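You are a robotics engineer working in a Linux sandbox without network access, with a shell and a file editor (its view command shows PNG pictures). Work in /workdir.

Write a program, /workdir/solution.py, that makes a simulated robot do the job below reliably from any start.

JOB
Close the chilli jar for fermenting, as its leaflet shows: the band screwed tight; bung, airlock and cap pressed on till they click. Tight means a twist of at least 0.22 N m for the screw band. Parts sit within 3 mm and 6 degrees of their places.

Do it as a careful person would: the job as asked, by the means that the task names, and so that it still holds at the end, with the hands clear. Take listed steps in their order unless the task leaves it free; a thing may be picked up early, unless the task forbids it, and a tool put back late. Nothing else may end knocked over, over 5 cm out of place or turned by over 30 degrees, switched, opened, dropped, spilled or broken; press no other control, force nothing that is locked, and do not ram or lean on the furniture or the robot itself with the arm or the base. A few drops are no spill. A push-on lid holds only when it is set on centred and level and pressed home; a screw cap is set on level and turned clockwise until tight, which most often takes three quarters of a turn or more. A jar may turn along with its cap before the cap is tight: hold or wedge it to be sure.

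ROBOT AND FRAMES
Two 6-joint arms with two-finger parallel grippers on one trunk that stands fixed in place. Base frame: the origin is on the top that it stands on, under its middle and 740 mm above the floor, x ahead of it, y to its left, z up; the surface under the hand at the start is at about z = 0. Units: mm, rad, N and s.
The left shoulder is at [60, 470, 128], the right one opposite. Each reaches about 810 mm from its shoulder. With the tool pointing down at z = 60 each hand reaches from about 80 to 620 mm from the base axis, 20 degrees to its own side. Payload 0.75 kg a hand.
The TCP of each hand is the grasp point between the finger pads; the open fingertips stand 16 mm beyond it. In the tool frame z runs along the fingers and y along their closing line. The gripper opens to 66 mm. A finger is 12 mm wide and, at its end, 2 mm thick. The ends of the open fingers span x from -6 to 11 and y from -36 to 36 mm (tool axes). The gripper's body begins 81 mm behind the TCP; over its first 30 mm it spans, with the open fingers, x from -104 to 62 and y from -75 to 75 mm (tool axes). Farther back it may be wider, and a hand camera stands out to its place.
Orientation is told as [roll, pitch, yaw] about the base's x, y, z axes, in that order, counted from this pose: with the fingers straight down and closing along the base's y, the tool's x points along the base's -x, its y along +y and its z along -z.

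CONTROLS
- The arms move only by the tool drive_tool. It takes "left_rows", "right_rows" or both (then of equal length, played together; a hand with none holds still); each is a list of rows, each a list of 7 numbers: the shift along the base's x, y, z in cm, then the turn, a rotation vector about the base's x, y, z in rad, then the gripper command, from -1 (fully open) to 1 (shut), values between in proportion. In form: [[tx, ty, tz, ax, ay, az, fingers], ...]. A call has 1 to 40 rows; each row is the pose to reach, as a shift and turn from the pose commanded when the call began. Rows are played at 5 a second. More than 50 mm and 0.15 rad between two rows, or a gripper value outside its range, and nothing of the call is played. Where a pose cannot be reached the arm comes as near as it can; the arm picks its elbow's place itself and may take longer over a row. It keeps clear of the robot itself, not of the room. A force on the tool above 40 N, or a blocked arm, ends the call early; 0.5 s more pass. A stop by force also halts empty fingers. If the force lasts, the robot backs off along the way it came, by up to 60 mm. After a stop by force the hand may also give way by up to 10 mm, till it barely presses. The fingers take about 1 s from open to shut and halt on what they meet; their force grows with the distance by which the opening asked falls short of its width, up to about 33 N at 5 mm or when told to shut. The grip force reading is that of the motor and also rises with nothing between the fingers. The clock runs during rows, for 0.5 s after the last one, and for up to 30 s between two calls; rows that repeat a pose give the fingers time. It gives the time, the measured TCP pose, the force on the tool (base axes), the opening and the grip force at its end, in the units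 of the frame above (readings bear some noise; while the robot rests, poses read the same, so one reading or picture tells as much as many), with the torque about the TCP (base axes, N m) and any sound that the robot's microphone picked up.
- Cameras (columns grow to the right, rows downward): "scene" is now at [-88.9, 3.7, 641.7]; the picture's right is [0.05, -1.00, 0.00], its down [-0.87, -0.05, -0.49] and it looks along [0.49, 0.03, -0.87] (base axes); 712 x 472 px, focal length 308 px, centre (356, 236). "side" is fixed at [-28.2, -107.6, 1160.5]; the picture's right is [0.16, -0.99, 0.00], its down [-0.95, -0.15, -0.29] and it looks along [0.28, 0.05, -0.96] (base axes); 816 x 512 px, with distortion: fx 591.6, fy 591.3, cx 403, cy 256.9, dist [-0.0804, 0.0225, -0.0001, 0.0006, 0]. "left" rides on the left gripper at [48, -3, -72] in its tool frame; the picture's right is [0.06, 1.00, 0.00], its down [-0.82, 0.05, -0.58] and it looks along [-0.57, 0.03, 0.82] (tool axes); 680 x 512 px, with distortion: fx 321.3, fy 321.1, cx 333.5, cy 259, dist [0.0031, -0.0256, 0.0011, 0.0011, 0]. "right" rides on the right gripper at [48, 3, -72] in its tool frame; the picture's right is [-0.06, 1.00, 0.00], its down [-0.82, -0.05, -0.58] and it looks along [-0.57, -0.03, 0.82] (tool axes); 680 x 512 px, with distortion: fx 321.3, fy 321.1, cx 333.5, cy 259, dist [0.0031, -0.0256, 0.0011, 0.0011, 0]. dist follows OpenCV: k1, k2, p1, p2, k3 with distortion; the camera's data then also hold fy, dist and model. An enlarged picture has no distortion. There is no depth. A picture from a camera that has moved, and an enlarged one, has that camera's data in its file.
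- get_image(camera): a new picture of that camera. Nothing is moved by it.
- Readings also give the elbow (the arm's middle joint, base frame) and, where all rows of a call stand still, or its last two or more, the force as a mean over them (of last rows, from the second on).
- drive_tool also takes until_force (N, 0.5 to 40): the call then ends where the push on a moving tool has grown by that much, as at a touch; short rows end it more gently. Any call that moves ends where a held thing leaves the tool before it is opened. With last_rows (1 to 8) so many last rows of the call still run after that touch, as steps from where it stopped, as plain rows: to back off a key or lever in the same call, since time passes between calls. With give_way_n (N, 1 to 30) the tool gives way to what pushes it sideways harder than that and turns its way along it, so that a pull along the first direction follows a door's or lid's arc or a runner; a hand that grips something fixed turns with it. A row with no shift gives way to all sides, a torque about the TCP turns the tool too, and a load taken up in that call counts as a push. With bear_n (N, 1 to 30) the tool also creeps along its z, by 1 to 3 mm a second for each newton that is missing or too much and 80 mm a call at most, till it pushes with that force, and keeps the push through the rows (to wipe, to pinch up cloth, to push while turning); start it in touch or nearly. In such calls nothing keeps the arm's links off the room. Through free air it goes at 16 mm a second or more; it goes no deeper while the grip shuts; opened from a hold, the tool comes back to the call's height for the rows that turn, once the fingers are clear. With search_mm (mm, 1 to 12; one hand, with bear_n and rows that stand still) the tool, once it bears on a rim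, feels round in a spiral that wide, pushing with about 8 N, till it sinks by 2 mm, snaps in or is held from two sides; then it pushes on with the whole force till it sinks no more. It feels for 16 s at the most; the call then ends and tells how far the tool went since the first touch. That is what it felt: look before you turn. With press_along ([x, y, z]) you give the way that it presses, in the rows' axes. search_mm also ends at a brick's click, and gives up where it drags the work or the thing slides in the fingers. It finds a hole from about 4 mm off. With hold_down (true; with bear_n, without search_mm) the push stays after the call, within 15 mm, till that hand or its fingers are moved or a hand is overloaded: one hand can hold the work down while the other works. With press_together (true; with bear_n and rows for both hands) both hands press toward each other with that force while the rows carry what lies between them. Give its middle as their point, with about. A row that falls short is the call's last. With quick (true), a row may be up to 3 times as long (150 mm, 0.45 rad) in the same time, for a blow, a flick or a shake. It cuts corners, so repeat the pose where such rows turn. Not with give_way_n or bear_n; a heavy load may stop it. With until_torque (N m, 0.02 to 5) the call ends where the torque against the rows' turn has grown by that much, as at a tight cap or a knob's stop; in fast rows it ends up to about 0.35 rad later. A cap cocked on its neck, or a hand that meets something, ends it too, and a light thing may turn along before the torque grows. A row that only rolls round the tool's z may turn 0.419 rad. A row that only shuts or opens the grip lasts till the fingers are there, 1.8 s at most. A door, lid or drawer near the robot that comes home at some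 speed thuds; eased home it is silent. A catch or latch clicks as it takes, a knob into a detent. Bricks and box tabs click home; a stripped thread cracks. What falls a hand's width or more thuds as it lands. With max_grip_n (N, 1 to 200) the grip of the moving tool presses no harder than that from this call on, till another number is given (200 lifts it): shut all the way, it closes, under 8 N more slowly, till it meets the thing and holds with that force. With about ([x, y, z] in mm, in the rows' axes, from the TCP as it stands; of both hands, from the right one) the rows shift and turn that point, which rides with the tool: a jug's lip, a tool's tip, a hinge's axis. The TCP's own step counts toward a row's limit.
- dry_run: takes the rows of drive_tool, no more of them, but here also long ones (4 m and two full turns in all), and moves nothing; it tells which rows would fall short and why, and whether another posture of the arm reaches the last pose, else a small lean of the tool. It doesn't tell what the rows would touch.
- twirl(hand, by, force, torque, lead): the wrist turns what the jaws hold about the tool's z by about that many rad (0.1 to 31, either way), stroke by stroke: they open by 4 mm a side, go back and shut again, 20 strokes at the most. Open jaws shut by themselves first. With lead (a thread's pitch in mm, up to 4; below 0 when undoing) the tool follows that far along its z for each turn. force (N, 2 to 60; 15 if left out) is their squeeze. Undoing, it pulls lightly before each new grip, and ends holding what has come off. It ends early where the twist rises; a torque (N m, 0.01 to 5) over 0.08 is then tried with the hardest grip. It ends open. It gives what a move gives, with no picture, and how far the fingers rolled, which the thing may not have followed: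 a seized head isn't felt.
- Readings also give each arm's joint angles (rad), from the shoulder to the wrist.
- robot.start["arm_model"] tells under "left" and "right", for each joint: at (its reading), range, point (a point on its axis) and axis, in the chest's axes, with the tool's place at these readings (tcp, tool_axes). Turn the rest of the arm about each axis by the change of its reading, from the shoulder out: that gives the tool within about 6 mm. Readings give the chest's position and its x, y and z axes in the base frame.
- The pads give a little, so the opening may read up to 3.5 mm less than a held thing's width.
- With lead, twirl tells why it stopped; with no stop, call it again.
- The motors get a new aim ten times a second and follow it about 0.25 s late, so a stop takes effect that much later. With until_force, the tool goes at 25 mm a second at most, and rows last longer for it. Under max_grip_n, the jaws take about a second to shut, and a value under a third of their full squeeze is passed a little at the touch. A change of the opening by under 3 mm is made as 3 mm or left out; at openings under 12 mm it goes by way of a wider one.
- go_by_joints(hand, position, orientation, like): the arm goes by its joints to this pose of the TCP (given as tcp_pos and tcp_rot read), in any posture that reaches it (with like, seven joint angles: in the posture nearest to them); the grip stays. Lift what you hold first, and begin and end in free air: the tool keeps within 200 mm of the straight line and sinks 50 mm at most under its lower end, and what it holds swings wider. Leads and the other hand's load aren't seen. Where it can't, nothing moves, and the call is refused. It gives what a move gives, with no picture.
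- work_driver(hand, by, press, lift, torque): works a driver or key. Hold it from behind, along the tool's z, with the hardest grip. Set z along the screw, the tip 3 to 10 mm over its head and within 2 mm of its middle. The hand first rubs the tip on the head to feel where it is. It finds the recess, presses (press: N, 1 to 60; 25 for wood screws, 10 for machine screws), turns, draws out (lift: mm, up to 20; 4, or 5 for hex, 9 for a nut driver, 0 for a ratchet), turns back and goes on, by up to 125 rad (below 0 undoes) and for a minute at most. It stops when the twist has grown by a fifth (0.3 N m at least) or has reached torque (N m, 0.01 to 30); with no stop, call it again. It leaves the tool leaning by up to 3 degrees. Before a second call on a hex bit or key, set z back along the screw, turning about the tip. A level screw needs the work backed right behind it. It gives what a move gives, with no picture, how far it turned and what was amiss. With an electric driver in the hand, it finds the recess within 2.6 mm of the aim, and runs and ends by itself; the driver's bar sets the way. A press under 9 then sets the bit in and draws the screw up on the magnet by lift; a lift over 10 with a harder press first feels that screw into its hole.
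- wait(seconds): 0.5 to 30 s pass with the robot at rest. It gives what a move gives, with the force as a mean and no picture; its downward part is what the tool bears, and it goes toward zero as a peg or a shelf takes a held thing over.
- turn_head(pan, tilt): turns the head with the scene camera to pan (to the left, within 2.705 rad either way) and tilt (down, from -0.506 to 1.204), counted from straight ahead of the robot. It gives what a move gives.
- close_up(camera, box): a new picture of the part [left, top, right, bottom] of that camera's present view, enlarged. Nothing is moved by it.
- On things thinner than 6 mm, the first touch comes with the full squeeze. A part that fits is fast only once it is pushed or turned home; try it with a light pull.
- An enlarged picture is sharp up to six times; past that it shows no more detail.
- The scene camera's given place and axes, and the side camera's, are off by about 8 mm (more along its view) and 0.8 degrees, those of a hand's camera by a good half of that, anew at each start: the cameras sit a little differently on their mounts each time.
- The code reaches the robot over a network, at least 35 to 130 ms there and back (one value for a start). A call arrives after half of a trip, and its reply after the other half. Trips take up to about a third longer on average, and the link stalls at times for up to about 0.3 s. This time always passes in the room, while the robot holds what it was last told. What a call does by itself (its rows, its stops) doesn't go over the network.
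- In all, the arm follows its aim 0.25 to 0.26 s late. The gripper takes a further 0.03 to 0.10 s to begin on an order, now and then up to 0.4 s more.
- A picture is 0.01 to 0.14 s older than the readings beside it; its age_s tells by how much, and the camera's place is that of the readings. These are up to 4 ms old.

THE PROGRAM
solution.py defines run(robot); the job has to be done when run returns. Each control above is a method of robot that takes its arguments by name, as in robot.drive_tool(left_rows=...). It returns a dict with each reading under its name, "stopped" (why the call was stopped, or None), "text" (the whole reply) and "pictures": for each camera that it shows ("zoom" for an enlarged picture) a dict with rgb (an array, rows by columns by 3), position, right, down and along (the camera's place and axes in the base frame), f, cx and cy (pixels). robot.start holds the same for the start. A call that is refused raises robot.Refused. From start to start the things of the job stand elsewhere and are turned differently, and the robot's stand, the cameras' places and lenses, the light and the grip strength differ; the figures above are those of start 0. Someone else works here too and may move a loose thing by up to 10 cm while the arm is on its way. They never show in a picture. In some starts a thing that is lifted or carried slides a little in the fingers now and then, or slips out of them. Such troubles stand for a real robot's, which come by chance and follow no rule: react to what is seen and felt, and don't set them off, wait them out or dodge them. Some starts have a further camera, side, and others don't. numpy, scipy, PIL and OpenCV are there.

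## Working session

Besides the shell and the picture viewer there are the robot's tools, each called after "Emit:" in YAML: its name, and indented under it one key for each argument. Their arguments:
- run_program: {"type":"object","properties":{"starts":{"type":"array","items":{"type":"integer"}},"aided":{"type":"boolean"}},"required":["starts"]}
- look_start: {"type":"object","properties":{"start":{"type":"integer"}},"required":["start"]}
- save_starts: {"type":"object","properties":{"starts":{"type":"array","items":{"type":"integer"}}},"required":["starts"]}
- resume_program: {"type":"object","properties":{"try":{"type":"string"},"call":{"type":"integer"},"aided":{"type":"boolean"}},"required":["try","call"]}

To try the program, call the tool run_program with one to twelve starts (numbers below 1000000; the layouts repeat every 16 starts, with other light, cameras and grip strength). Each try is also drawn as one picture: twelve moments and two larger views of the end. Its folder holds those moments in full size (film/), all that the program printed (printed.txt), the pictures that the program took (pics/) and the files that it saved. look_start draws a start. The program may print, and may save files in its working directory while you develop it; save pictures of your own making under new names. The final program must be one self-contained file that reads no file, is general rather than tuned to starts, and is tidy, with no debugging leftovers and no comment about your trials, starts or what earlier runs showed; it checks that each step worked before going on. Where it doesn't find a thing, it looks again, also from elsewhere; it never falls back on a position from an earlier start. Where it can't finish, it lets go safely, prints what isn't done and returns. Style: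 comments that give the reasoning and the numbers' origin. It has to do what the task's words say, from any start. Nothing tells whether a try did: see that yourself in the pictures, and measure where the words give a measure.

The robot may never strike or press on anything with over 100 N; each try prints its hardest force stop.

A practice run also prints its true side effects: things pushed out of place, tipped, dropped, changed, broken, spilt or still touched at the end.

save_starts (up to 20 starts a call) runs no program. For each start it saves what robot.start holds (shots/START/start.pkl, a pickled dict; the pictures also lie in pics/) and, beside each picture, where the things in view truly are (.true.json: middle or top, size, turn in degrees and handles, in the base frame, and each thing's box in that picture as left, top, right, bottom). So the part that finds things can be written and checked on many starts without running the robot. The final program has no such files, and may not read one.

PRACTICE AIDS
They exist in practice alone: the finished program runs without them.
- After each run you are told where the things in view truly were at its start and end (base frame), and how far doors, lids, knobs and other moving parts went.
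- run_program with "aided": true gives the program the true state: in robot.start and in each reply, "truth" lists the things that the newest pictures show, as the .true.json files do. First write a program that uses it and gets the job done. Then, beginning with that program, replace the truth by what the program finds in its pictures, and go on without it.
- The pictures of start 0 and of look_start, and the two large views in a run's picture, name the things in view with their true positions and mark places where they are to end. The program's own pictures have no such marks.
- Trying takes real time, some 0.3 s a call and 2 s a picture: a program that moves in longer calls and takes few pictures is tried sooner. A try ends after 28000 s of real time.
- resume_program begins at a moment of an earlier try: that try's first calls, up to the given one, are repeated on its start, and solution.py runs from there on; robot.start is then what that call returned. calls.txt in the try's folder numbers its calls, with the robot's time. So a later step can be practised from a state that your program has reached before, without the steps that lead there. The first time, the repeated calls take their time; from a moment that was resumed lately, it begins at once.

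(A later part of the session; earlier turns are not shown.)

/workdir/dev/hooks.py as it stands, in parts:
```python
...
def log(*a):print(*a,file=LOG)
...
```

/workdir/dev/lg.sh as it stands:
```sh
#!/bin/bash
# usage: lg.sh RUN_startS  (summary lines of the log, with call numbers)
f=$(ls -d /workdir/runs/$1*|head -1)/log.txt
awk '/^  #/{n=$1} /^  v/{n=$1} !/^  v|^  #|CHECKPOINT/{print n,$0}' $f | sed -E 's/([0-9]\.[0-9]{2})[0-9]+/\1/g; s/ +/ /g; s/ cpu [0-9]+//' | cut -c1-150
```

Emit:
run_program:
  starts: [76,77,78,79,83,85,88,87,81,89,90,80]

```text
start 76: the program ran to its end; ended at 913 s after 600 calls; force stops 0; side effects: none; picture: runs/041_start76/film.png
truly, at the start (base frame, mm): chilli jar middle [197.0, 215.0, 53.0], turned -112.0 degrees; stoneware weight middle [415.0, 395.0, 11.0], turned 55.0 degrees; rubber seal middle [202.0, 383.0, 18.0], turned 80.0 degrees; lid insert middle [311.0, 129.0, 9.0], turned -51.0 degrees; airlock float middle [420.0, 85.0, 18.0], turned 27.0 degrees; screw band middle [305.0, 413.0, 10.0], turned 116.0 degrees; rubber bung middle [437.0, 241.0, 9.0], turned -78.0 degrees; airlock middle [182.0, 80.0, 16.0], turned -144.0 degrees; airlock cap middle [229.0, -147.0, 7.0], turned 158.0 degrees; oak stave middle [377.0, -425.0, 49.0], turned 180.0 degrees; oak stave middle [377.0, -387.0, 49.0], turned 180.0 degrees; oak stave middle [423.0, -425.0, 49.0], turned 180.0 degrees; oak stave middle [377.0, -349.0, 49.0], turned 180.0 degrees; oak stave middle [423.0, -387.0, 49.0], turned 180.0 degrees; seal rest middle [202.0, 383.0, 8.0], turned 80.0 degrees; top hoop middle [255.0, -470.0, 7.0], turned 90.0 degrees
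truly, at the end (base frame, mm): chilli jar middle [205.0, 226.0, 53.0], turned -145.0 degrees; stoneware weight middle [206.0, 225.0, 91.0], turned 53.0 degrees; rubber seal middle [206.0, 226.0, 106.0], turned 14.0 degrees; lid insert middle [205.0, 225.0, 112.0], turned -99.0 degrees; airlock float middle [205.0, 227.0, 156.0], turned -4.0 degrees; screw band middle [205.0, 226.0, 105.0], turned 18.0 degrees; rubber bung middle [206.0, 226.0, 122.0], turned -134.0 degrees; airlock middle [206.0, 226.0, 148.0], turned 176.0 degrees; airlock cap middle [206.0, 226.0, 179.0], turned -169.0 degrees; oak stave middle [377.0, -425.0, 49.0], turned 180.0 degrees; oak stave middle [377.0, -387.0, 49.0], turned 180.0 degrees; oak stave middle [423.0, -425.0, 49.0], turned 180.0 degrees; oak stave middle [377.0, -349.0, 49.0], turned 180.0 degrees; oak stave middle [423.0, -387.0, 49.0], turned 180.0 degrees; top hoop middle [255.0, -470.0, 7.0], turned 90.0 degrees; oak stave middle [423.0, -349.0, 49.0], turned 180.0 degrees
{'the bung is not in its seat': 1, 'the bung is not seen in the fingers': 3}

start 77: the program ran to its end; ended at 942 s after 622 calls; force stops 1, the hardest at 40 N; side effects: none; picture: runs/041_start77/film.png
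truly, at the start (base frame, mm): chilli jar middle [71.0, 123.0, 53.0], turned -108.0 degrees; stoneware weight middle [358.0, 136.0, 11.0], turned 137.0 degrees; rubber seal middle [261.0, 343.0, 18.0], turned 106.0 degrees; lid insert middle [341.0, 240.0, 9.0], turned -24.0 degrees; airlock float middle [228.0, -112.0, 18.0], turned -99.0 degrees; screw band middle [140.0, 230.0, 10.0], turned -100.0 degrees; rubber bung middle [250.0, 209.0, 9.0], turned 41.0 degrees; airlock middle [196.0, 110.0, 16.0], turned 111.0 degrees; airlock cap middle [275.0, 11.0, 7.0], turned -51.0 degrees; oak stave middle [377.0, -425.0, 49.0], turned 180.0 degrees; oak stave middle [377.0, -387.0, 49.0], turned 180.0 degrees; oak stave middle [423.0, -425.0, 49.0], turned 180.0 degrees; seal rest middle [261.0, 343.0, 8.0], turned 106.0 degrees; oak stave middle [377.0, -349.0, 49.0], turned 180.0 degrees; oak stave middle [423.0, -387.0, 49.0], turned 180.0 degrees; top hoop middle [255.0, -470.0, 7.0], turned 90.0 degrees
truly, at the end (base frame, mm): chilli jar middle [78.0, 120.0, 53.0], turned -132.0 degrees; stoneware weight middle [78.0, 118.0, 91.0], turned 127.0 degrees; rubber seal middle [78.0, 120.0, 106.0], turned 62.0 degrees; lid insert middle [78.0, 120.0, 112.0], turned -66.0 degrees; airlock float middle [78.0, 120.0, 156.0], turned -127.0 degrees; screw band middle [78.0, 120.0, 105.0], turned 158.0 degrees; rubber bung middle [78.0, 119.0, 122.0], turned 41.0 degrees; airlock middle [78.0, 119.0, 148.0], turned -50.0 degrees; airlock cap middle [78.0, 119.0, 180.0], turned -67.0 degrees; oak stave middle [377.0, -425.0, 49.0], turned 180.0 degrees; oak stave middle [377.0, -387.0, 49.0], turned 180.0 degrees; oak stave middle [423.0, -425.0, 49.0], turned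 180.0 degrees; oak stave middle [377.0, -349.0, 49.0], turned 180.0 degrees; oak stave middle [423.0, -387.0, 49.0], turned 180.0 degrees; top hoop middle [255.0, -470.0, 7.0], turned 90.0 degrees; oak stave middle [423.0, -349.0, 49.0], turned 180.0 degrees
{'the airlock has met the rim': 1}

start 78: the program ran to its end; ended at 748 s after 478 calls; force stops 0; side effects: none; picture: runs/041_start78/film.png
truly, at the start (base frame, mm): chilli jar middle [177.0, 111.0, 53.0], turned 52.0 degrees; stoneware weight middle [249.0, 228.0, 11.0], turned 142.0 degrees; rubber seal middle [339.0, 400.0, 18.0], turned 80.0 degrees; lid insert middle [280.0, 62.0, 9.0], turned -156.0 degrees; airlock float middle [122.0, 25.0, 18.0], turned 111.0 degrees; screw band middle [336.0, 212.0, 10.0], turned 120.0 degrees; rubber bung middle [374.0, 241.0, 9.0], turned -87.0 degrees; airlock middle [452.0, 278.0, 16.0], turned 131.0 degrees; airlock cap middle [182.0, -176.0, 7.0], turned -148.0 degrees; oak stave middle [377.0, -425.0, 49.0], turned 180.0 degrees; oak stave middle [377.0, -387.0, 49.0], turned 180.0 degrees; oak stave middle [423.0, -425.0, 49.0], turned 180.0 degrees; oak stave middle [377.0, -349.0, 49.0], turned 180.0 degrees; oak stave middle [423.0, -387.0, 49.0], turned 180.0 degrees; top hoop middle [255.0, -470.0, 7.0], turned 90.0 degrees; oak stave middle [423.0, -349.0, 49.0], turned 180.0 degrees
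truly, at the end (base frame, mm): chilli jar middle [172.0, 110.0, 53.0], turned 40.0 degrees; stoneware weight middle [173.0, 110.0, 91.0], turned 85.0 degrees; rubber seal middle [172.0, 110.0, 106.0], turned 21.0 degrees; lid insert middle [172.0, 110.0, 112.0], turned 162.0 degrees; airlock float middle [171.0, 111.0, 156.0], turned -147.0 degrees; screw band middle [172.0, 110.0, 105.0], turned -14.0 degrees; rubber bung middle [172.0, 110.0, 122.0], turned 171.0 degrees; airlock middle [172.0, 110.0, 148.0], turned 45.0 degrees; airlock cap middle [172.0, 110.0, 179.0], turned 59.0 degrees; oak stave middle [377.0, -425.0, 49.0], turned 180.0 degrees; oak stave middle [377.0, -387.0, 49.0], turned 180.0 degrees; oak stave middle [423.0, -425.0, 49.0], turned 180.0 degrees; oak stave middle [377.0, -349.0, 49.0], turned 180.0 degrees; oak stave middle [423.0, -387.0, 49.0], turned 180.0 degrees; top hoop middle [255.0, -470.0, 7.0], turned 90.0 degrees; seal rest middle [339.0, 400.0, 8.0], turned 80.0 degrees
{}

start 79: the program ran to its end; ended at 1053 s after 640 calls; force stops 0; side effects: none; picture: runs/041_start79/film.png
truly, at the start (base frame, mm): chilli jar middle [216.0, 168.0, 53.0], turned 100.0 degrees; stoneware weight middle [243.0, -101.0, 11.0], turned 16.0 degrees; rubber seal middle [123.0, 306.0, 18.0], turned 99.0 degrees; lid insert middle [391.0, 140.0, 9.0], turned 98.0 degrees; airlock float middle [142.0, 149.0, 18.0], turned 111.0 degrees; screw band middle [332.0, 398.0, 10.0], turned -26.0 degrees; rubber bung middle [345.0, -148.0, 22.0], turned -9.0 degrees; airlock middle [457.0, -52.0, 16.0], turned -65.0 degrees; airlock cap middle [339.0, -163.0, 7.0], turned -47.0 degrees; oak stave middle [377.0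, -425.0, 49.0], turned 180.0 degrees; oak stave middle [377.0, -387.0, 49.0], turned 180.0 degrees; oak stave middle [423.0, -425.0, 49.0], turned 180.0 degrees; oak stave middle [377.0, -349.0, 49.0], turned 180.0 degrees; oak stave middle [423.0, -387.0, 49.0], turned 180.0 degrees; top hoop middle [255.0, -470.0, 7.0], turned 90.0 degrees; seal rest middle [123.0, 306.0, 8.0], turned 99.0 degrees
truly, at the end (base frame, mm): chilli jar middle [222.0, 166.0, 53.0], turned -6.0 degrees; stoneware weight middle [223.0, 166.0, 91.0], turned -120.0 degrees; rubber seal middle [222.0, 167.0, 106.0], turned -117.0 degrees; lid insert middle [222.0, 167.0, 112.0], turned -121.0 degrees; airlock float middle [223.0, 168.0, 156.0], turned -29.0 degrees; screw band middle [222.0, 166.0, 105.0], turned -81.0 degrees; rubber bung middle [222.0, 167.0, 122.0], turned 96.0 degrees; airlock middle [222.0, 167.0, 148.0], turned 55.0 degrees; airlock cap middle [222.0, 167.0, 179.0], turned 74.0 degrees; oak stave middle [377.0, -425.0, 49.0], turned 180.0 degrees; oak stave middle [377.0, -387.0, 49.0], turned 180.0 degrees; oak stave middle [423.0, -425.0, 49.0], turned 180.0 degrees; oak stave middle [377.0, -349.0, 49.0], turned 180.0 degrees; oak stave middle [423.0, -387.0, 49.0], turned 180.0 degrees; top hoop middle [255.0, -470.0, 7.0], turned 90.0 degrees; oak stave middle [423.0, -349.0, 49.0], turned 180.0 degrees
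{'the seal is not in its seat': 1, 'the band has met the rim': 2}

start 83: the program ran to its end; ended at 827 s after 492 calls; force stops 0; side effects: none; picture: runs/041_start83/film.png
truly, at the start (base frame, mm): chilli jar middle [139.0, 13.0, 53.0], turned -37.0 degrees; stoneware weight middle [346.0, 130.0, 11.0], turned 85.0 degrees; rubber seal middle [263.0, 368.0, 18.0], turned 75.0 degrees; lid insert middle [80.0, 149.0, 9.0], turned 92.0 degrees; airlock float middle [215.0, 270.0, 18.0], turned -121.0 degrees; screw band middle [327.0, 228.0, 10.0], turned -92.0 degrees; rubber bung middle [284.0, 205.0, 9.0], turned 38.0 degrees; airlock middle [203.0, -61.0, 16.0], turned 124.0 degrees; airlock cap middle [461.0, 216.0, 7.0], turned -3.0 degrees; oak stave middle [377.0, -425.0, 49.0], turned 180.0 degrees; oak stave middle [377.0, -387.0, 49.0], turned 180.0 degrees; seal rest middle [263.0, 368.0, 8.0], turned 75.0 degrees; oak stave middle [423.0, -425.0, 49.0], turned 180.0 degrees; oak stave middle [377.0, -349.0, 49.0], turned 180.0 degrees; oak stave middle [423.0, -387.0, 49.0], turned 180.0 degrees; top hoop middle [255.0, -470.0, 7.0], turned 90.0 degrees
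truly, at the end (base frame, mm): chilli jar middle [133.0, 10.0, 53.0], turned -55.0 degrees; stoneware weight middle [135.0, 11.0, 91.0], turned 37.0 degrees; rubber seal middle [134.0, 11.0, 106.0], turned -4.0 degrees; lid insert middle [133.0, 10.0, 112.0], turned -15.0 degrees; airlock float middle [133.0, 11.0, 156.0], turned -136.0 degrees; screw band middle [133.0, 10.0, 105.0], turned 121.0 degrees; rubber bung middle [133.0, 10.0, 122.0], turned 1.0 degrees; airlock middle [133.0, 10.0, 148.0], turned -46.0 degrees; airlock cap middle [133.0, 10.0, 179.0], turned -151.0 degrees; oak stave middle [377.0, -425.0, 49.0], turned 180.0 degrees; oak stave middle [377.0, -387.0, 49.0], turned 180.0 degrees; oak stave middle [423.0, -425.0, 49.0], turned 180.0 degrees; oak stave middle [377.0, -349.0, 49.0], turned 180.0 degrees; oak stave middle [423.0, -387.0, 49.0], turned 180.0 degrees; top hoop middle [255.0, -470.0, 7.0], turned 90.0 degrees; oak stave middle [423.0, -349.0, 49.0], turned 180.0 degrees
{}

start 85: the program ran to its end; ended at 1208 s after 802 calls; force stops 0; side effects: none; picture: runs/041_start85/film.png
truly, at the start (base frame, mm): chilli jar middle [35.0, 105.0, 53.0], turned -85.0 degrees; stoneware weight middle [353.0, 254.0, 11.0], turned -81.0 degrees; rubber seal middle [122.0, 291.0, 18.0], turned 92.0 degrees; lid insert middle [293.0, 39.0, 9.0], turned -108.0 degrees; airlock float middle [205.0, 23.0, 18.0], turned -81.0 degrees; screw band middle [427.0, 379.0, 10.0], turned 59.0 degrees; rubber bung middle [196.0, -124.0, 9.0], turned -57.0 degrees; airlock middle [433.0, 212.0, 16.0], turned -173.0 degrees; airlock cap middle [217.0, 88.0, 7.0], turned 91.0 degrees; oak stave middle [377.0, -425.0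, 49.0], turned 180.0 degrees; oak stave middle [377.0, -387.0, 49.0], turned 180.0 degrees; oak stave middle [423.0, -425.0, 49.0], turned 180.0 degrees; oak stave middle [377.0, -349.0, 49.0], turned 180.0 degrees; oak stave middle [423.0, -387.0, 49.0], turned 180.0 degrees; top hoop middle [255.0, -470.0, 7.0], turned 90.0 degrees; oak stave middle [423.0, -349.0, 49.0], turned 180.0 degrees
truly, at the end (base frame, mm): chilli jar middle [34.0, 103.0, 53.0], turned -98.0 degrees; stoneware weight middle [33.0, 103.0, 91.0], turned 37.0 degrees; rubber seal middle [34.0, 103.0, 106.0], turned 109.0 degrees; lid insert middle [34.0, 103.0, 112.0], turned -62.0 degrees; airlock float middle [34.0, 101.0, 156.0], turned 166.0 degrees; screw band middle [34.0, 103.0, 105.0], turned 22.0 degrees; rubber bung middle [34.0, 103.0, 122.0], turned -136.0 degrees; airlock middle [34.0, 103.0, 148.0], turned 23.0 degrees; airlock cap middle [34.0, 103.0, 179.0], turned -67.0 degrees; oak stave middle [377.0, -425.0, 49.0], turned 180.0 degrees; oak stave middle [377.0, -387.0, 49.0], turned 180.0 degrees; oak stave middle [423.0, -425.0, 49.0], turned 180.0 degrees; oak stave middle [377.0, -349.0, 49.0], turned 180.0 degrees; oak stave middle [423.0, -387.0, 49.0], turned 180.0 degrees; top hoop middle [255.0, -470.0, 7.0], turned 90.0 degrees; oak stave middle [423.0, -349.0, 49.0], turned 180.0 degrees
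{'the weight is not where it was': 1, 'the bung is not in its seat': 1, 'the bung has swung in the fingers': 1, 'the airlock is not in its seat': 1}

start 88: the program ran to its end; ended at 971 s after 590 calls; force stops 0; side effects: none; picture: runs/041_start88/film.png
truly, at the start (base frame, mm): chilli jar middle [121.0, -122.0, 53.0], turned 23.0 degrees; stoneware weight middle [175.0, 152.0, 11.0], turned 164.0 degrees; rubber seal middle [178.0, 231.0, 18.0], turned 89.0 degrees; lid insert middle [93.0, 104.0, 9.0], turned -159.0 degrees; airlock float middle [289.0, -26.0, 18.0], turned 122.0 degrees; screw band middle [341.0, 257.0, 10.0], turned 54.0 degrees; rubber bung middle [285.0, 24.0, 9.0], turned -23.0 degrees; airlock middle [336.0, 142.0, 16.0], turned -113.0 degrees; airlock cap middle [246.0, 114.0, 7.0], turned 151.0 degrees; airlock holder middle [370.0, -15.0, 13.0], turned -90.0 degrees; oak stave middle [377.0, -349.0, 49.0], turned -180.0 degrees; seal rest middle [178.0, 231.0, 8.0], turned 89.0 degrees; coffee tower leaflet middle [586.0, -200.0, 133.0], turned 90.0 degrees; oak stave middle [423.0, -349.0, 49.0], turned -180.0 degrees; oak stave middle [377.0, -387.0, 49.0], turned -180.0 degrees; wing nut middle [260.0, -355.0, 11.0], turned -180.0 degrees
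truly, at the end (base frame, mm): chilli jar middle [117.0, -124.0, 53.0], turned 5.0 degrees; stoneware weight middle [116.0, -124.0, 91.0], turned 175.0 degrees; rubber seal middle [117.0, -124.0, 106.0], turned 62.0 degrees; lid insert middle [117.0, -124.0, 112.0], turned -80.0 degrees; airlock float middle [117.0, -124.0, 156.0], turned -178.0 degrees; screw band middle [117.0, -124.0, 105.0], turned -28.0 degrees; rubber bung middle [117.0, -124.0, 122.0], turned -26.0 degrees; airlock middle [117.0, -124.0, 148.0], turned 53.0 degrees; airlock cap middle [117.0, -124.0, 180.0], turned 153.0 degrees; oak stave middle [377.0, -425.0, 49.0], turned -180.0 degrees; oak stave middle [377.0, -387.0, 49.0], turned -180.0 degrees; oak stave middle [423.0, -425.0, 49.0], turned -180.0 degrees; oak stave middle [377.0, -349.0, 49.0], turned -180.0 degrees; oak stave middle [423.0, -387.0, 49.0], turned -180.0 degrees; top hoop middle [255.0, -470.0, 7.0], turned 90.0 degrees; oak stave middle [423.0, -349.0, 49.0], turned -180.0 degrees
{'the right arm does not get to its pose': 1}

start 87: the program ran to its end; ended at 979 s after 600 calls; force stops 0; side effects: none; picture: runs/041_start87/film.png
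truly, at the start (base frame, mm): chilli jar middle [239.0, -95.0, 53.0], turned -125.0 degrees; stoneware weight middle [393.0, 186.0, 11.0], turned -52.0 degrees; rubber seal middle [271.0, 403.0, 18.0], turned 99.0 degrees; lid insert middle [392.0, 363.0, 9.0], turned -146.0 degrees; airlock float middle [335.0, 154.0, 18.0], turned -134.0 degrees; screw band middle [258.0, 71.0, 10.0], turned -124.0 degrees; rubber bung middle [263.0, 155.0, 9.0], turned -128.0 degrees; airlock middle [166.0, 107.0, 16.0], turned 173.0 degrees; airlock cap middle [138.0, -10.0, 7.0], turned 57.0 degrees; oak stave middle [377.0, -425.0, 49.0], turned 180.0 degrees; oak stave middle [377.0, -387.0, 49.0], turned 180.0 degrees; seal rest middle [271.0, 403.0, 8.0], turned 99.0 degrees; oak stave middle [423.0, -425.0, 49.0], turned 180.0 degrees; oak stave middle [377.0, -349.0, 49.0], turned 180.0 degrees; oak stave middle [423.0, -387.0, 49.0], turned 180.0 degrees; top hoop middle [255.0, -470.0, 7.0], turned 90.0 degrees
truly, at the end (base frame, mm): chilli jar middle [234.0, -93.0, 53.0], turned -148.0 degrees; stoneware weight middle [234.0, -92.0, 91.0], turned -75.0 degrees; rubber seal middle [234.0, -93.0, 106.0], turned 5.0 degrees; lid insert middle [235.0, -93.0, 112.0], turned 133.0 degrees; airlock float middle [234.0, -93.0, 157.0], turned 135.0 degrees; screw band middle [234.0, -93.0, 105.0], turned 149.0 degrees; rubber bung middle [235.0, -93.0, 122.0], turned -150.0 degrees; airlock middle [235.0, -93.0, 148.0], turned 60.0 degrees; airlock cap middle [235.0, -93.0, 179.0], turned -5.0 degrees; oak stave middle [377.0, -425.0, 49.0], turned 180.0 degrees; oak stave middle [377.0, -387.0, 49.0], turned 180.0 degrees; oak stave middle [423.0, -425.0, 49.0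], turned 180.0 degrees; oak stave middle [377.0, -349.0, 49.0], turned 180.0 degrees; oak stave middle [423.0, -387.0, 49.0], turned 180.0 degrees; top hoop middle [255.0, -470.0, 7.0], turned 90.0 degrees; oak stave middle [423.0, -349.0, 49.0], turned 180.0 degrees
{}

start 81: the program ran to its end; ended at 888 s after 539 calls; force stops 0; side effects: none; picture: runs/041_start81/film.png
truly, at the start (base frame, mm): chilli jar middle [191.0, 40.0, 53.0], turned 118.0 degrees; stoneware weight middle [412.0, 370.0, 11.0], turned -41.0 degrees; rubber seal middle [282.0, 394.0, 18.0], turned 78.0 degrees; lid insert middle [314.0, 305.0, 9.0], turned -84.0 degrees; airlock float middle [217.0, 194.0, 18.0], turned -146.0 degrees; screw band middle [302.0, 211.0, 10.0], turned -152.0 degrees; rubber bung middle [261.0, 273.0, 9.0], turned -40.0 degrees; airlock middle [450.0, -103.0, 16.0], turned -16.0 degrees; airlock cap middle [104.0, -121.0, 7.0], turned 39.0 degrees; oak stave middle [377.0, -425.0, 49.0], turned 180.0 degrees; seal rest middle [282.0, 394.0, 8.0], turned 78.0 degrees; oak stave middle [377.0, -387.0, 49.0], turned 180.0 degrees; oak stave middle [423.0, -425.0, 49.0], turned 180.0 degrees; oak stave middle [377.0, -349.0, 49.0], turned 180.0 degrees; oak stave middle [423.0, -387.0, 49.0], turned 180.0 degrees; top hoop middle [255.0, -470.0, 7.0], turned 90.0 degrees
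truly, at the end (base frame, mm): chilli jar middle [195.0, 47.0, 53.0], turned 97.0 degrees; stoneware weight middle [195.0, 46.0, 91.0], turned -46.0 degrees; rubber seal middle [195.0, 46.0, 106.0], turned -4.0 degrees; lid insert middle [196.0, 47.0, 112.0], turned -166.0 degrees; airlock float middle [196.0, 47.0, 156.0], turned 150.0 degrees; screw band middle [195.0, 47.0, 105.0], turned 134.0 degrees; rubber bung middle [196.0, 47.0, 122.0], turned 14.0 degrees; airlock middle [196.0, 47.0, 148.0], turned -47.0 degrees; airlock cap middle [196.0, 47.0, 179.0], turned 52.0 degrees; oak stave middle [377.0, -425.0, 49.0], turned 180.0 degrees; oak stave middle [377.0, -387.0, 49.0], turned 180.0 degrees; oak stave middle [423.0, -425.0, 49.0], turned 180.0 degrees; oak stave middle [377.0, -349.0, 49.0], turned 180.0 degrees; oak stave middle [423.0, -387.0, 49.0], turned 180.0 degrees; top hoop middle [255.0, -470.0, 7.0], turned 90.0 degrees; oak stave middle [423.0, -349.0, 49.0], turned 180.0 degrees
{'the band is not where it was': 1, 'the bung lies the other way round': 1}

start 89: the program ran to its end; ended at 870 s after 559 calls; force stops 0; side effects: none; picture: runs/041_start89/film.png
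truly, at the start (base frame, mm): chilli jar middle [298.0, 150.0, 53.0], turned -77.0 degrees; stoneware weight middle [214.0, 81.0, 11.0], turned -171.0 degrees; rubber seal middle [336.0, 375.0, 18.0], turned 71.0 degrees; lid insert middle [181.0, 213.0, 9.0], turned 26.0 degrees; airlock float middle [218.0, -13.0, 18.0], turned 24.0 degrees; screw band middle [413.0, 235.0, 10.0], turned 99.0 degrees; rubber bung middle [407.0, -128.0, 9.0], turned -158.0 degrees; airlock middle [299.0, 262.0, 16.0], turned 55.0 degrees; airlock cap middle [176.0, -87.0, 7.0], turned 173.0 degrees; airlock holder middle [370.0, -15.0, 13.0], turned -90.0 degrees; seal rest middle [336.0, 375.0, 8.0], turned 71.0 degrees; coffee tower leaflet middle [586.0, -200.0, 133.0], turned 90.0 degrees; oak stave middle [377.0, -349.0, 49.0], turned 180.0 degrees; oak stave middle [423.0, -349.0, 49.0], turned 180.0 degrees; fermenting jar leaflet middle [636.0, 280.0, 133.0], turned -76.0 degrees; oak stave middle [377.0, -387.0, 49.0], turned 180.0 degrees
truly, at the end (base frame, mm): chilli jar middle [300.0, 151.0, 53.0], turned -100.0 degrees; stoneware weight middle [300.0, 152.0, 91.0], turned -135.0 degrees; rubber seal middle [300.0, 151.0, 106.0], turned 3.0 degrees; lid insert middle [300.0, 150.0, 112.0], turned 63.0 degrees; airlock float middle [300.0, 152.0, 156.0], turned 43.0 degrees; screw band middle [300.0, 151.0, 105.0], turned 75.0 degrees; rubber bung middle [300.0, 150.0, 122.0], turned -82.0 degrees; airlock middle [300.0, 150.0, 148.0], turned 71.0 degrees; airlock cap middle [300.0, 150.0, 179.0], turned -173.0 degrees; oak stave middle [377.0, -425.0, 49.0], turned 180.0 degrees; oak stave middle [377.0, -387.0, 49.0], turned 180.0 degrees; oak stave middle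 [423.0, -425.0, 49.0], turned 180.0 degrees; oak stave middle [377.0, -349.0, 49.0], turned 180.0 degrees; oak stave middle [423.0, -387.0, 49.0], turned 180.0 degrees; top hoop middle [255.0, -470.0, 7.0], turned 90.0 degrees; oak stave middle [423.0, -349.0, 49.0], turned 180.0 degrees
{'the airlock has met the rim': 1}

start 90: the program ran to its end; ended at 827 s after 512 calls; force stops 0; side effects: none; picture: runs/041_start90/film.png
truly, at the start (base frame, mm): chilli jar middle [350.0, 147.0, 53.0], turned 70.0 degrees; stoneware weight middle [265.0, 463.0, 11.0], turned 72.0 degrees; rubber seal middle [209.0, 383.0, 18.0], turned 87.0 degrees; lid insert middle [376.0, 298.0, 9.0], turned -54.0 degrees; airlock float middle [185.0, -26.0, 18.0], turned 42.0 degrees; screw band middle [468.0, 321.0, 10.0], turned -156.0 degrees; rubber bung middle [443.0, 58.0, 9.0], turned 140.0 degrees; airlock middle [267.0, 187.0, 16.0], turned -169.0 degrees; airlock cap middle [246.0, 26.0, 7.0], turned 0.0 degrees; oak stave middle [377.0, -425.0, 49.0], turned 180.0 degrees; oak stave middle [377.0, -387.0, 49.0], turned 180.0 degrees; oak stave middle [423.0, -425.0, 49.0], turned 180.0 degrees; seal rest middle [209.0, 383.0, 8.0], turned 87.0 degrees; oak stave middle [377.0, -349.0, 49.0], turned 180.0 degrees; oak stave middle [423.0, -387.0, 49.0], turned 180.0 degrees; top hoop middle [255.0, -470.0, 7.0], turned 90.0 degrees
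truly, at the end (base frame, mm): chilli jar middle [346.0, 150.0, 53.0], turned 41.0 degrees; stoneware weight middle [348.0, 150.0, 91.0], turned -16.0 degrees; rubber seal middle [346.0, 150.0, 106.0], turned -10.0 degrees; lid insert middle [345.0, 151.0, 112.0], turned -137.0 degrees; airlock float middle [345.0, 152.0, 156.0], turned 57.0 degrees; screw band middle [346.0, 150.0, 105.0], turned -94.0 degrees; rubber bung middle [345.0, 151.0, 122.0], turned -151.0 degrees; airlock middle [345.0, 151.0, 148.0], turned 75.0 degrees; airlock cap middle [345.0, 151.0, 179.0], turned 18.0 degrees; oak stave middle [377.0, -425.0, 49.0], turned 180.0 degrees; oak stave middle [377.0, -387.0, 49.0], turned 180.0 degrees; oak stave middle [423.0, -425.0, 49.0], turned 180.0 degrees; oak stave middle [377.0, -349.0, 49.0], turned 180.0 degrees; oak stave middle [423.0, -387.0, 49.0], turned 180.0 degrees; top hoop middle [255.0, -470.0, 7.0], turned 90.0 degrees; oak stave middle [423.0, -349.0, 49.0], turned 180.0 degrees
{}

start 80: the program ran to its end; ended at 1009 s after 636 calls; force stops 0; side effects: none; picture: runs/041_start80/film.png
truly, at the start (base frame, mm): chilli jar middle [244.0, 145.0, 53.0], turned 110.0 degrees; stoneware weight middle [338.0, 231.0, 11.0], turned -140.0 degrees; rubber seal middle [140.0, 297.0, 18.0], turned 55.0 degrees; lid insert middle [382.0, 151.0, 9.0], turned -54.0 degrees; airlock float middle [292.0, -2.0, 18.0], turned -159.0 degrees; screw band middle [383.0, 362.0, 10.0], turned -52.0 degrees; rubber bung middle [447.0, -39.0, 9.0], turned 165.0 degrees; airlock middle [201.0, -90.0, 16.0], turned -40.0 degrees; airlock cap middle [203.0, 41.0, 7.0], turned -119.0 degrees; oak stave middle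 [377.0, -425.0, 49.0], turned 180.0 degrees; oak stave middle [377.0, -387.0, 49.0], turned 180.0 degrees; oak stave middle [423.0, -425.0, 49.0], turned 180.0 degrees; oak stave middle [377.0, -349.0, 49.0], turned 180.0 degrees; oak stave middle [423.0, -387.0, 49.0], turned 180.0 degrees; top hoop middle [255.0, -470.0, 7.0], turned 90.0 degrees; oak stave middle [423.0, -349.0, 49.0], turned 180.0 degrees
truly, at the end (base frame, mm): chilli jar middle [245.0, 151.0, 53.0], turned 58.0 degrees; stoneware weight middle [244.0, 150.0, 91.0], turned 78.0 degrees; rubber seal middle [245.0, 152.0, 106.0], turned -18.0 degrees; lid insert middle [245.0, 151.0, 112.0], turned 175.0 degrees; airlock float middle [245.0, 153.0, 156.0], turned 139.0 degrees; screw band middle [245.0, 151.0, 105.0], turned 20.0 degrees; rubber bung middle [245.0, 151.0, 122.0], turned -31.0 degrees; airlock middle [245.0, 151.0, 148.0], turned 45.0 degrees; airlock cap middle [245.0, 151.0, 179.0], turned -90.0 degrees; oak stave middle [377.0, -425.0, 49.0], turned 180.0 degrees; oak stave middle [377.0, -387.0, 49.0], turned 180.0 degrees; oak stave middle [423.0, -425.0, 49.0], turned 180.0 degrees; oak stave middle [377.0, -349.0, 49.0], turned 180.0 degrees; oak stave middle [423.0, -387.0, 49.0], turned 180.0 degrees; top hoop middle [255.0, -470.0, 7.0], turned 90.0 degrees; oak stave middle [423.0, -349.0, 49.0], turned 180.0 degrees
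{'the band has met the rim': 4}
```

```bash
cd /workdir; cat > dev/sum.sh <<'EOF'
#!/bin/bash
# usage: sum.sh RUN  (twist, clicks and troubles of each try)
for d in /workdir/runs/$1_*; do echo -n "$(basename $d): "; grep -a "^twist" $d/log.txt | awk '{print $3}' | sort -n | awk '{v[NR]=$1} END{printf "twist n%d med %.2f top %.2f %.2f; ",NR,v[int((NR+1)/2)],v[NR-1],v[NR]}'; awk '/^STEP/{n=$2} /heard=.*snap|heard=.*click/{c[n]++} /^press/{v[n]=sprintf("%sN %.1f",$2,$3)} END{for(k in c)printf "%s x%d %s; ",k,c[k],v[k]}' $d/log.txt; grep -a -o "heard=.*" $d/log.txt | grep -v "snap\|None" | sort | uniq -c | tr -s ' ' | tr '\n' ' '; echo; done
EOF
chmod +x dev/sum.sh; dev/sum.sh 041; grep -a -m3 "snap" runs/041_start76/log.txt | cut -c1-250
```

```text
041_start76: twist n22 med 0.14 top 0.37 0.42; bung x1 20N -0.1; cap x1 12N -0.3; airlock x1 16N 0.1; 
041_start77: twist n29 med 0.09 top 0.38 0.41; bung x1 20N -0.0; cap x2 8N 0.8; airlock x1 16N -0.1;  1 heard=pop stops so far=1, the hardest at 40 N 
041_start78: twist n16 med 0.22 top 0.30 0.55; bung x1 20N -0.9; cap x1 8N -1.3; airlock x1 16N -0.8; 
041_start79: twist n40 med 0.15 top 0.46 0.50; bung x1 20N -0.9; cap x1 8N -0.7; airlock x1 16N -0.4; 
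041_start80: twist n31 med 0.16 top 0.51 0.56; bung x1 20N -0.5; cap x1 8N -1.0; airlock x1 16N -0.6; 
041_start81: twist n17 med 0.12 top 0.36 0.42; bung x1 20N -1.3; cap x1 16N -1.4; airlock x1 16N 0.2; 
041_start83: twist n17 med 0.18 top 0.54 0.60; bung x1 20N -0.9; cap x1 12N -0.8; airlock x1 20N -0.1; 
041_start85: twist n36 med 0.15 top 0.37 0.55; bung x1 20N -0.9; cap x1 8N -1.0; airlock x1 16N -0.8; 
041_start87: twist n20 med 0.18 top 0.36 0.56; bung x1 24N -0.7; cap x1 12N -1.0; airlock x1 16N -0.6; 
041_start88: twist n17 med 0.12 top 0.42 0.45; bung x1 20N 0.1; cap x2 28N 0.8; airlock x1 16N 0.4;  1 heard=pop 
041_start89: twist n17 med 0.14 top 0.27 0.46; bung x1 24N -0.6; cap x1 8N -0.9; airlock x1 16N -0.8; 
041_start90: twist n19 med 0.19 top 0.45 0.58; bung x1 20N -0.2; cap x1 8N 0.0; airlock x1 16N -0.0; 
  #419 t657 l n6 [-0.77  1.37 -2.78]  p [197.7, 221.7, 145.4] F [-1.1, -2.8, 24.1] T [-0.04, -0.12, -0.05] w 15.0 0.0 heard: snap heard=snap
  #481 t746 l n6 [ 1.59  1.28 -1.55]  p [197.7, 222.6, 195.2] F [-1.7, 2.3, 12.9] T [-0.07, -0.04, -0.15] w 26.9 0.4 heard: snap heard=snap
  #593 t900 l n6 [ 0.78  0.53 -3.22]  p [197.9, 221.6, 199.4] F [-0.7, -2.4, 16.6] T [0.14, -0.02, 0.05] w 23.7 0.2 heard: snap, pop heard=snap, pop
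```

```bash
cd /workdir && dev/lg.sh 041_start80 | grep -v "^#[0-9]* twist" | awk '/STEP band/{p=1} /STEP bung/{p=0} p'; echo; dev/lg.sh 041_start79 | grep -v "^#[0-9]* twist" | awk '/STEP band/{p=1} /STEP bung/{p=0} p'
```

```text
v166 STEP band t 264.4
v166 PICK band left cost 1.2 lean 0 at [380. 363. -0.] [0. 0. 1.] q [ 0.33 0.17 2.1 -0.02 0.85 0.09]
#179 LOWER [-0.4 -0.4 -0.7]
#181 STEP band t 283.2
#181 SETON band q [ 1.07 0.1 1.82 -0.02 1.2 0.04]
v185 HOLD band True d [-0.8 0.6 -0.7] tilt 0.4 w 58.6
v185 AIM [241.3 146.5 113.2] mark [242.5 146.8 0.1]
v188 HOLD band True d [ 0.1 -0.1 -0.1] tilt 0.1 w 58.6
v188 AIM [241. 146.9 113.6] mark [242.5 146.8 0.1]
#201 LOWER [ 1.1 -0.9 11.4]
#202 NESTLE 1.5 [ 0.4 0. 11.4]
#204 LOWER [ 0.5 -0.3 11.4]
#205 NESTLE 2.5 [ 0.5 -0.5 11.3]
#207 LOWER [ 0.3 -0.7 11.4]
#207 TROUBLE the band has met the rim
#209 STEP band t 330.1
#209 SETON band q [ 1.07 0.1 1.82 -0.02 1.2 0.04]
v211 HOLD band True d [-0.1 0. -0. ] tilt 0.3 w 58.6
v211 AIM [243. 146.2 112.4] mark [242.5 147.1 0.2]
v214 HOLD band True d [ 0. 0. -0.1] tilt 0.1 w 58.6
v214 AIM [241.6 147.3 110.8] mark [242.5 147.1 0.2]
#226 LOWER [ 0.1 -0.5 14.2]
#227 NESTLE 1.5 [ 0.2 -0.2 14.2]
#229 LOWER [ 0.1 -0.2 14.1]
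#230 NESTLE 2.5 [ 0.4 -0.1 14.2]
#232 LOWER [ 0.4 -0.5 14.1]
#232 TROUBLE the band has met the rim
#234 STEP band t 368.4
#234 SETON band q [ 1.07 0.1 1.82 -0.01 1.2 0.04]
v236 HOLD band True d [-0.1 0. -0. ] tilt 0.3 w 58.6
v236 AIM [242.8 147.3 113. ] mark [242.5 147.3 0.2]
v238 HOLD band True d [ 0. 0. -0.] tilt 0.1 w 58.6
v238 AIM [241.8 148.4 111. ] mark [242.5 147.3 0.2]
#251 LOWER [-0.8 0.4 13.9]
#252 NESTLE 1.5 [-0.6 0.4 14.1]
#254 LOWER [-0.7 0.4 13.9]
#255 NESTLE 2.5 [-0.4 -0.3 13.8]
#257 LOWER [-0.5 -0.2 13.6]
#257 TROUBLE the band has met the rim
#259 STEP band t 407.1
#259 PUTDOWN band [116. 76. 0.] [0. 0. 1.]
v265 HOLD band True d [ 0. 0.1 -0.1] tilt 0.2 w 58.6
#269 LOWER [-0.5 1.3 0.5]
#272 STEP band t 431.2
#272 PICK band left cost 1.4 lean 0 at [116. 76. 0.] [0. 0. 1.] q [ 1.45 0.33 1.85 -0.02 0.94 0.16]
#286 LOWER [-0.1 0.2 -0.5]
#288 STEP band t 448.9
#288 SETON band q [ 1.07 0.1 1.82 -0.02 1.2 0.04]
v292 HOLD band True d [-1.2 0.5 -0.6] tilt 0.1 w 58.6
v292 AIM [241.3 148.6 111.9] mark [242.4 147.1 0.2]
v294 HOLD band True d [ 0. 0. -0.1] tilt 0.1 w 58.6
v294 AIM [240.3 149.1 111.4] mark [242.4 147.1 0.2]
#301 LOWER [ 0.1 -0.9 12.4]
#302 NESTLE 1.5 [-0. -0.7 12.4]
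#304 LOWER [-0. -0.9 12.3]
#305 NESTLE 2.5 [-0.3 -0.4 12.4]
#307 LOWER [-0.3 -0.6 12.2]
#307 TROUBLE the band has met the rim
#309 STEP band t 491.2
#309 SETON band q [ 1.07 0.1 1.83 -0.02 1.2 0.04]
v311 HOLD band True d [ 0.1 0.2 -0.5] tilt 1.8 w 58.6
v311 AIM [240.7 148.1 113.7] mark [242.4 147.2 0.2]
v313 HOLD band True d [ 0. -0. -0.] tilt 0.1 w 58.6
v313 AIM [240.7 146.6 114.9] mark [242.4 147.2 0.3]
#325 LOWER [ 0.4 -0. 9.8]
#326 NESTLE 1.5 [0.3 0.1 9.8]
#328 LOWER [0.2 0.1 9.7]
#329 NESTLE 2.5 [0.5 0.1 9.7]
#331 LOWER [0.2 0.3 9.8]
#339 STEP band t 549.4
v345 CHECK band [0. 0.03 1.24] 0.13 1.17 0.86
#354 LOWER [-0.2 0.1 4.6]
#380 STEP band t 624.3
v386 CHECK band [-0.01 0.04 0.14] 0.16 0.13 0.84
#394 LOWER [-0.2 0.2 1.4]
#405 STEP band t 671.5
v409 CHECK band [ 0.02 -0.03 -0.21] 0.28 0 0.86

v256 STEP band t 397.4
v256 PICK band left cost 1.3 lean 0 at [326. 400. -0.] [0. 0. 1.] q [ 0.27 -0. 2.33 0. 0.77 -0.03]
#269 LOWER [-1.8 0. -1.2]
#271 STEP band t 415.9
#271 SETON band q [1.12 0.01 1.94 0. 1.16 0.56]
v275 HOLD band True d [-0.9 -0.3 0.9] tilt 0.2 w 58.0
v275 AIM [211.1 164.8 112.5] mark [210.9 164.8 0. ]
v277 HOLD band True d [ 0.1 0. -0.1] tilt 0.1 w 58.0
v277 AIM [211. 165.2 112.5] mark [210.9 164.7 0. ]
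#286 LOWER [ 0.3 -1. 12. ]
#287 NESTLE 1.5 [ 0.9 0.4 11.3]
#289 LOWER [ 1.1 0.1 10.9]
#290 NESTLE 2.5 [ 1.3 0.2 10.8]
#292 LOWER [ 1.3 -0.1 10.3]
#292 TROUBLE the band has met the rim
#294 STEP band t 457.1
#294 SETON band q [ 1.12 0. 1.95 -0. 1.15 0.56]
v296 HOLD band True d [-1. -0.1 -0.5] tilt 4.2 w 58.0
v296 AIM [211. 165.1 112.4] mark [210.9 164.9 0.1]
v299 HOLD band True d [ 0. 0. -0.] tilt 0.2 w 58.0
v299 AIM [210.7 166.1 111.6] mark [210.8 164.6 0. ]
#310 LOWER [ 1.6 -1.2 12. ]
#311 NESTLE 1.5 [ 1.3 -0.1 11.5]
#313 LOWER [ 1.3 0.2 11. ]
#314 NESTLE 2.5 [ 1.9 0.4 11. ]
#316 LOWER [ 1.8 0.3 11. ]
#316 TROUBLE the band has met the rim
#318 STEP band t 496.2
#318 SETON band q [1.09 0.04 1.9 0.04 1.22 0.52]
v320 HOLD band True d [-0.6 -0.1 -0.4] tilt 3.0 w 58.0
v320 AIM [212. 165.7 112.6] mark [210.7 164.4 0. ]
v323 HOLD band True d [ 0. -0. -0.] tilt 0.1 w 58.0
v323 AIM [212.2 166.6 112.2] mark [210.9 164.5 0. ]
#333 LOWER [ 1.2 -1.1 9.5]
#334 NESTLE 1.5 [ 1.2 -0.5 9.6]
#336 LOWER [ 1.2 -0.6 9.4]
#337 NESTLE 2.5 [1.1 0.1 9.6]
#339 LOWER [ 1.2 -0.2 9.3]
#347 STEP band t 554.5
v353 CHECK band [-0.02 0.03 6.87] 0.44 6.97 0.86
#360 LOWER [-0.5 -0.1 6.4]
#386 STEP band t 628.1
v392 CHECK band [-0.04 -0.02 1.52] 0.46 1.52 0.87
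#399 LOWER [-0.2 -0.9 2.9]
#419 STEP band t 690.6
v423 CHECK band [ 0.01 -0. -0.03] 0.30 0 0.86
```

```bash
cd /workdir && grep -a -l "pop" runs/*/log.txt; for s in 76 77 88; do echo == $s; awk '/^STEP cap/{p=1} p' runs/041_start$s/log.txt | grep -a -v "^  v" | sed -E 's/([0-9]\.[0-9]{2})[0-9]+/\1/g; s/ +/ /g' | grep -a -n -B7 -A5 "pop" | cut -c1-210; done
```

```text
runs/041_start76/log.txt
runs/041_start77/log.txt
runs/041_start88/log.txt
== 76
63- #588 t891 l n2 [ -0.81 -2.04 -13.16] p [196.9, 219.6, 206.0] F [1.1, 0.3, 2.6] T [0.11, 0.0, -0.12] w 23.7 0.1
64- #589 t892 l n6 [ 2.92 2.61 -5.47] p [196.9, 220.1, 201.0] F [0.0, -4.0, 8.2] T [0.12, 0.06, 0.08] w 23.7 0.2
65- #590 t894 l n6 [-0.73 1.02 1.7 ] p [196.9, 220.4, 201.1] F [3.0, -5.5, 5.9] T [0.06, 0.03, 0.0] w 23.7 0.4
66- #591 t896 l n6 [-0.12 -0.06 0.01] p [196.9, 220.6, 201.1] F [0.9, -4.8, 4.7] T [0.13, 0.06, 0.11] w 23.7 0.1
67-LOWER [-0.2 0.4 2.3]
68- #592 t898 l n6 [ 1.53 2.42 -7.39] p [197.0, 220.8, 200.7] F [0.4, -5.1, 12.9] T [0.04, 0.07, 0.09] w 23.7 0.1
69-press 8 0.90
70: #593 t900 l n6 [ 0.78 0.53 -3.22] p [197.9, 221.6, 199.4] F [-0.7, -2.4, 16.6] T [0.14, -0.02, 0.05] w 23.7 0.2 heard: snap, pop heard=snap, pop
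71-press 12 -0.32
72- #594 t901 l n5 [-1.58 -4.23 12.41] p [197.5, 221.8, 199.8] F [2.2, -2.4, 0.7] T [0.01, 0.03, -0.06] w 23.7 0.1
73- #595 t902 l n4 [-0.63 0.78 39.95] p [196.3, 221.9, 236.1] F [-2.5, -0.6, -5.2] T [-0.03, -0.11, 0.11] w 23.7 0.1
74-CHECKPOINT 595 call 595
75-STEP cap t 902.5 cpu 58
== 77
137- #606 t917 l n2 [0. 0. 0.] p [74.5, 120.4, 244.2] F [-0.3, 6.8, -4.2] T [-0.1, 0.04, -0.07] w 65.9 0.0 stops so far: 1, the hardest at 40 N stops so far=1, the hardest at 40 N
138-CHECK cap [ 0.06 -0.06 0.38] 0.36 0.40 0.92
139- #608 t920 l n2 [0. 0. 0.] p [73.3, 120.8, 245.1] F [-0.5, 7.6, -4.0] T [-0.1, 0.06, -0.03] w 24.1 0.0 stops so far: 1, the hardest at 40 N stops so far=1, the hardest at 40 N
140- #609 t922 l n3 [ 5.18 0.47 -30.81] p [76.7, 119.9, 219.3] F [-0.7, -2.4, 4.9] T [0.11, 0.02, 0.06] w 24.1 0.0 stops so far: 1, the hardest at 40 N stops so far=1, the hardest at 40 N
141- #610 t922 l n2 [-3.24 0.35 -6.85] p [75.7, 119.7, 212.8] F [0.7, -1.8, 3.9] T [0.09, 0.06, -0.04] w 24.1 0.0 stops so far: 1, the hardest at 40 N stops so far=1, the hardest at 40 N
142- #611 t923 l n2 [3.16 2.38 5.64] p [76.7, 121.1, 211.9] F [0.1, -8.9, 2.1] T [0.08, -0.06, 0.07] w 24.1 0.1 stops so far: 1, the hardest at 40 N stops so far=1, the hardest at 40 N
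143- #612 t925 l n6 [ 0.3 -1.82 -11.74] p [77.9, 121.0, 207.0] F [0.1, -2.1, 5.7] T [0.09, 0.05, 0.09] w 24.1 0.6 stops so far: 1, the hardest at 40 N stops so far=1, the hardest at 40 N
144: #613 t927 l n6 [-1.16 -0.15 -2.81] p [77.7, 120.0, 206.7] F [0.7, -0.1, 8.2] T [0.15, 0.1, -0.01] w 24.1 0.0 heard: pop stops so far: 1, the hardest at 40 N heard=pop stops so far=1, the hardest at 40 N
145- #614 t929 l n6 [-0.56 0.79 3.52] p [77.8, 120.3, 206.7] F [1.4, -4.5, 8.5] T [-0.05, -0.05, 0.0] w 24.1 0.0 heard: snap stops so far: 1, the hardest at 40 N heard=snap stops so far=1, the hardest at 40 N
146-LOWER [ 1.2 -0.1 1.7]
147- #615 t930 l n6 [ 0.48 1.5 -7.46] p [77.7, 120.7, 206.8] F [0.9, 1.3, 9.5] T [-0.22, 0.09, -0.03] w 24.4 0.5 stops so far: 1, the hardest at 40 N stops so far=1, the hardest at 40 N
148-press 8 0.82
149- #616 t932 l n5 [ 0.92 -2.75 12.69] p [77.6, 122.1, 207.0] F [-0.2, 2.7, -1.9] T [-0.1, 0.02, 0.03] w 24.1 0.1 stops so far: 1, the hardest at 40 N stops so far=1, the hardest at 40 N
== 88
53-press 8 1.25
54- #579 t952 r n6 [-0.72 -0.46 -3.39] p [120.9, -121.7, 201.0] F [0.8, 3.3, 18.2] T [-0.21, -0.08, -0.08] w 23.8 0.3
55-press 12 1.20
56- #580 t954 r n6 [-2.19 -0.56 -3.46] p [120.8, -122.0, 200.9] F [0.0, -1.4, 19.4] T [-0.06, -0.06, -0.07] w 23.8 0.4
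57-press 16 1.12
58- #581 t956 r n6 [-1.24 -0.4 -2.87] p [120.7, -122.0, 200.9] F [2.5, -0.4, 21.3] T [0.07, -0.03, 0.13] w 23.8 0.6
59-press 20 1.12
60: #582 t958 r n6 [-1.65 -0.55 -3.16] p [120.6, -122.3, 200.6] F [2.5, 2.3, 28.1] T [-0.1, -0.04, 0.01] w 23.8 0.2 heard: pop heard=pop
61-press 24 0.82
62- #583 t959 r n6 [ 0.16 0.1 -2.9 ] p [120.6, -122.0, 200.6] F [3.4, 4.1, 34.0] T [-0.29, 0.02, 0.0] w 23.8 0.6 heard: snap heard=snap
63-press 28 0.82
64- #584 t961 r n5 [ 5.8 3.87 27.95] p [120.5, -121.9, 200.8] F [0.4, 1.5, 1.8] T [0.03, 0.03, -0.03] w 23.8 0.0
65- #585 t962 r n4 [-0.02 -0.35 39.4 ] p [120.2, -122.5, 234.7] F [-0.2, -0.9, -3.5] T [0.08, -0.11, -0.08] w 23.8 0.1
```

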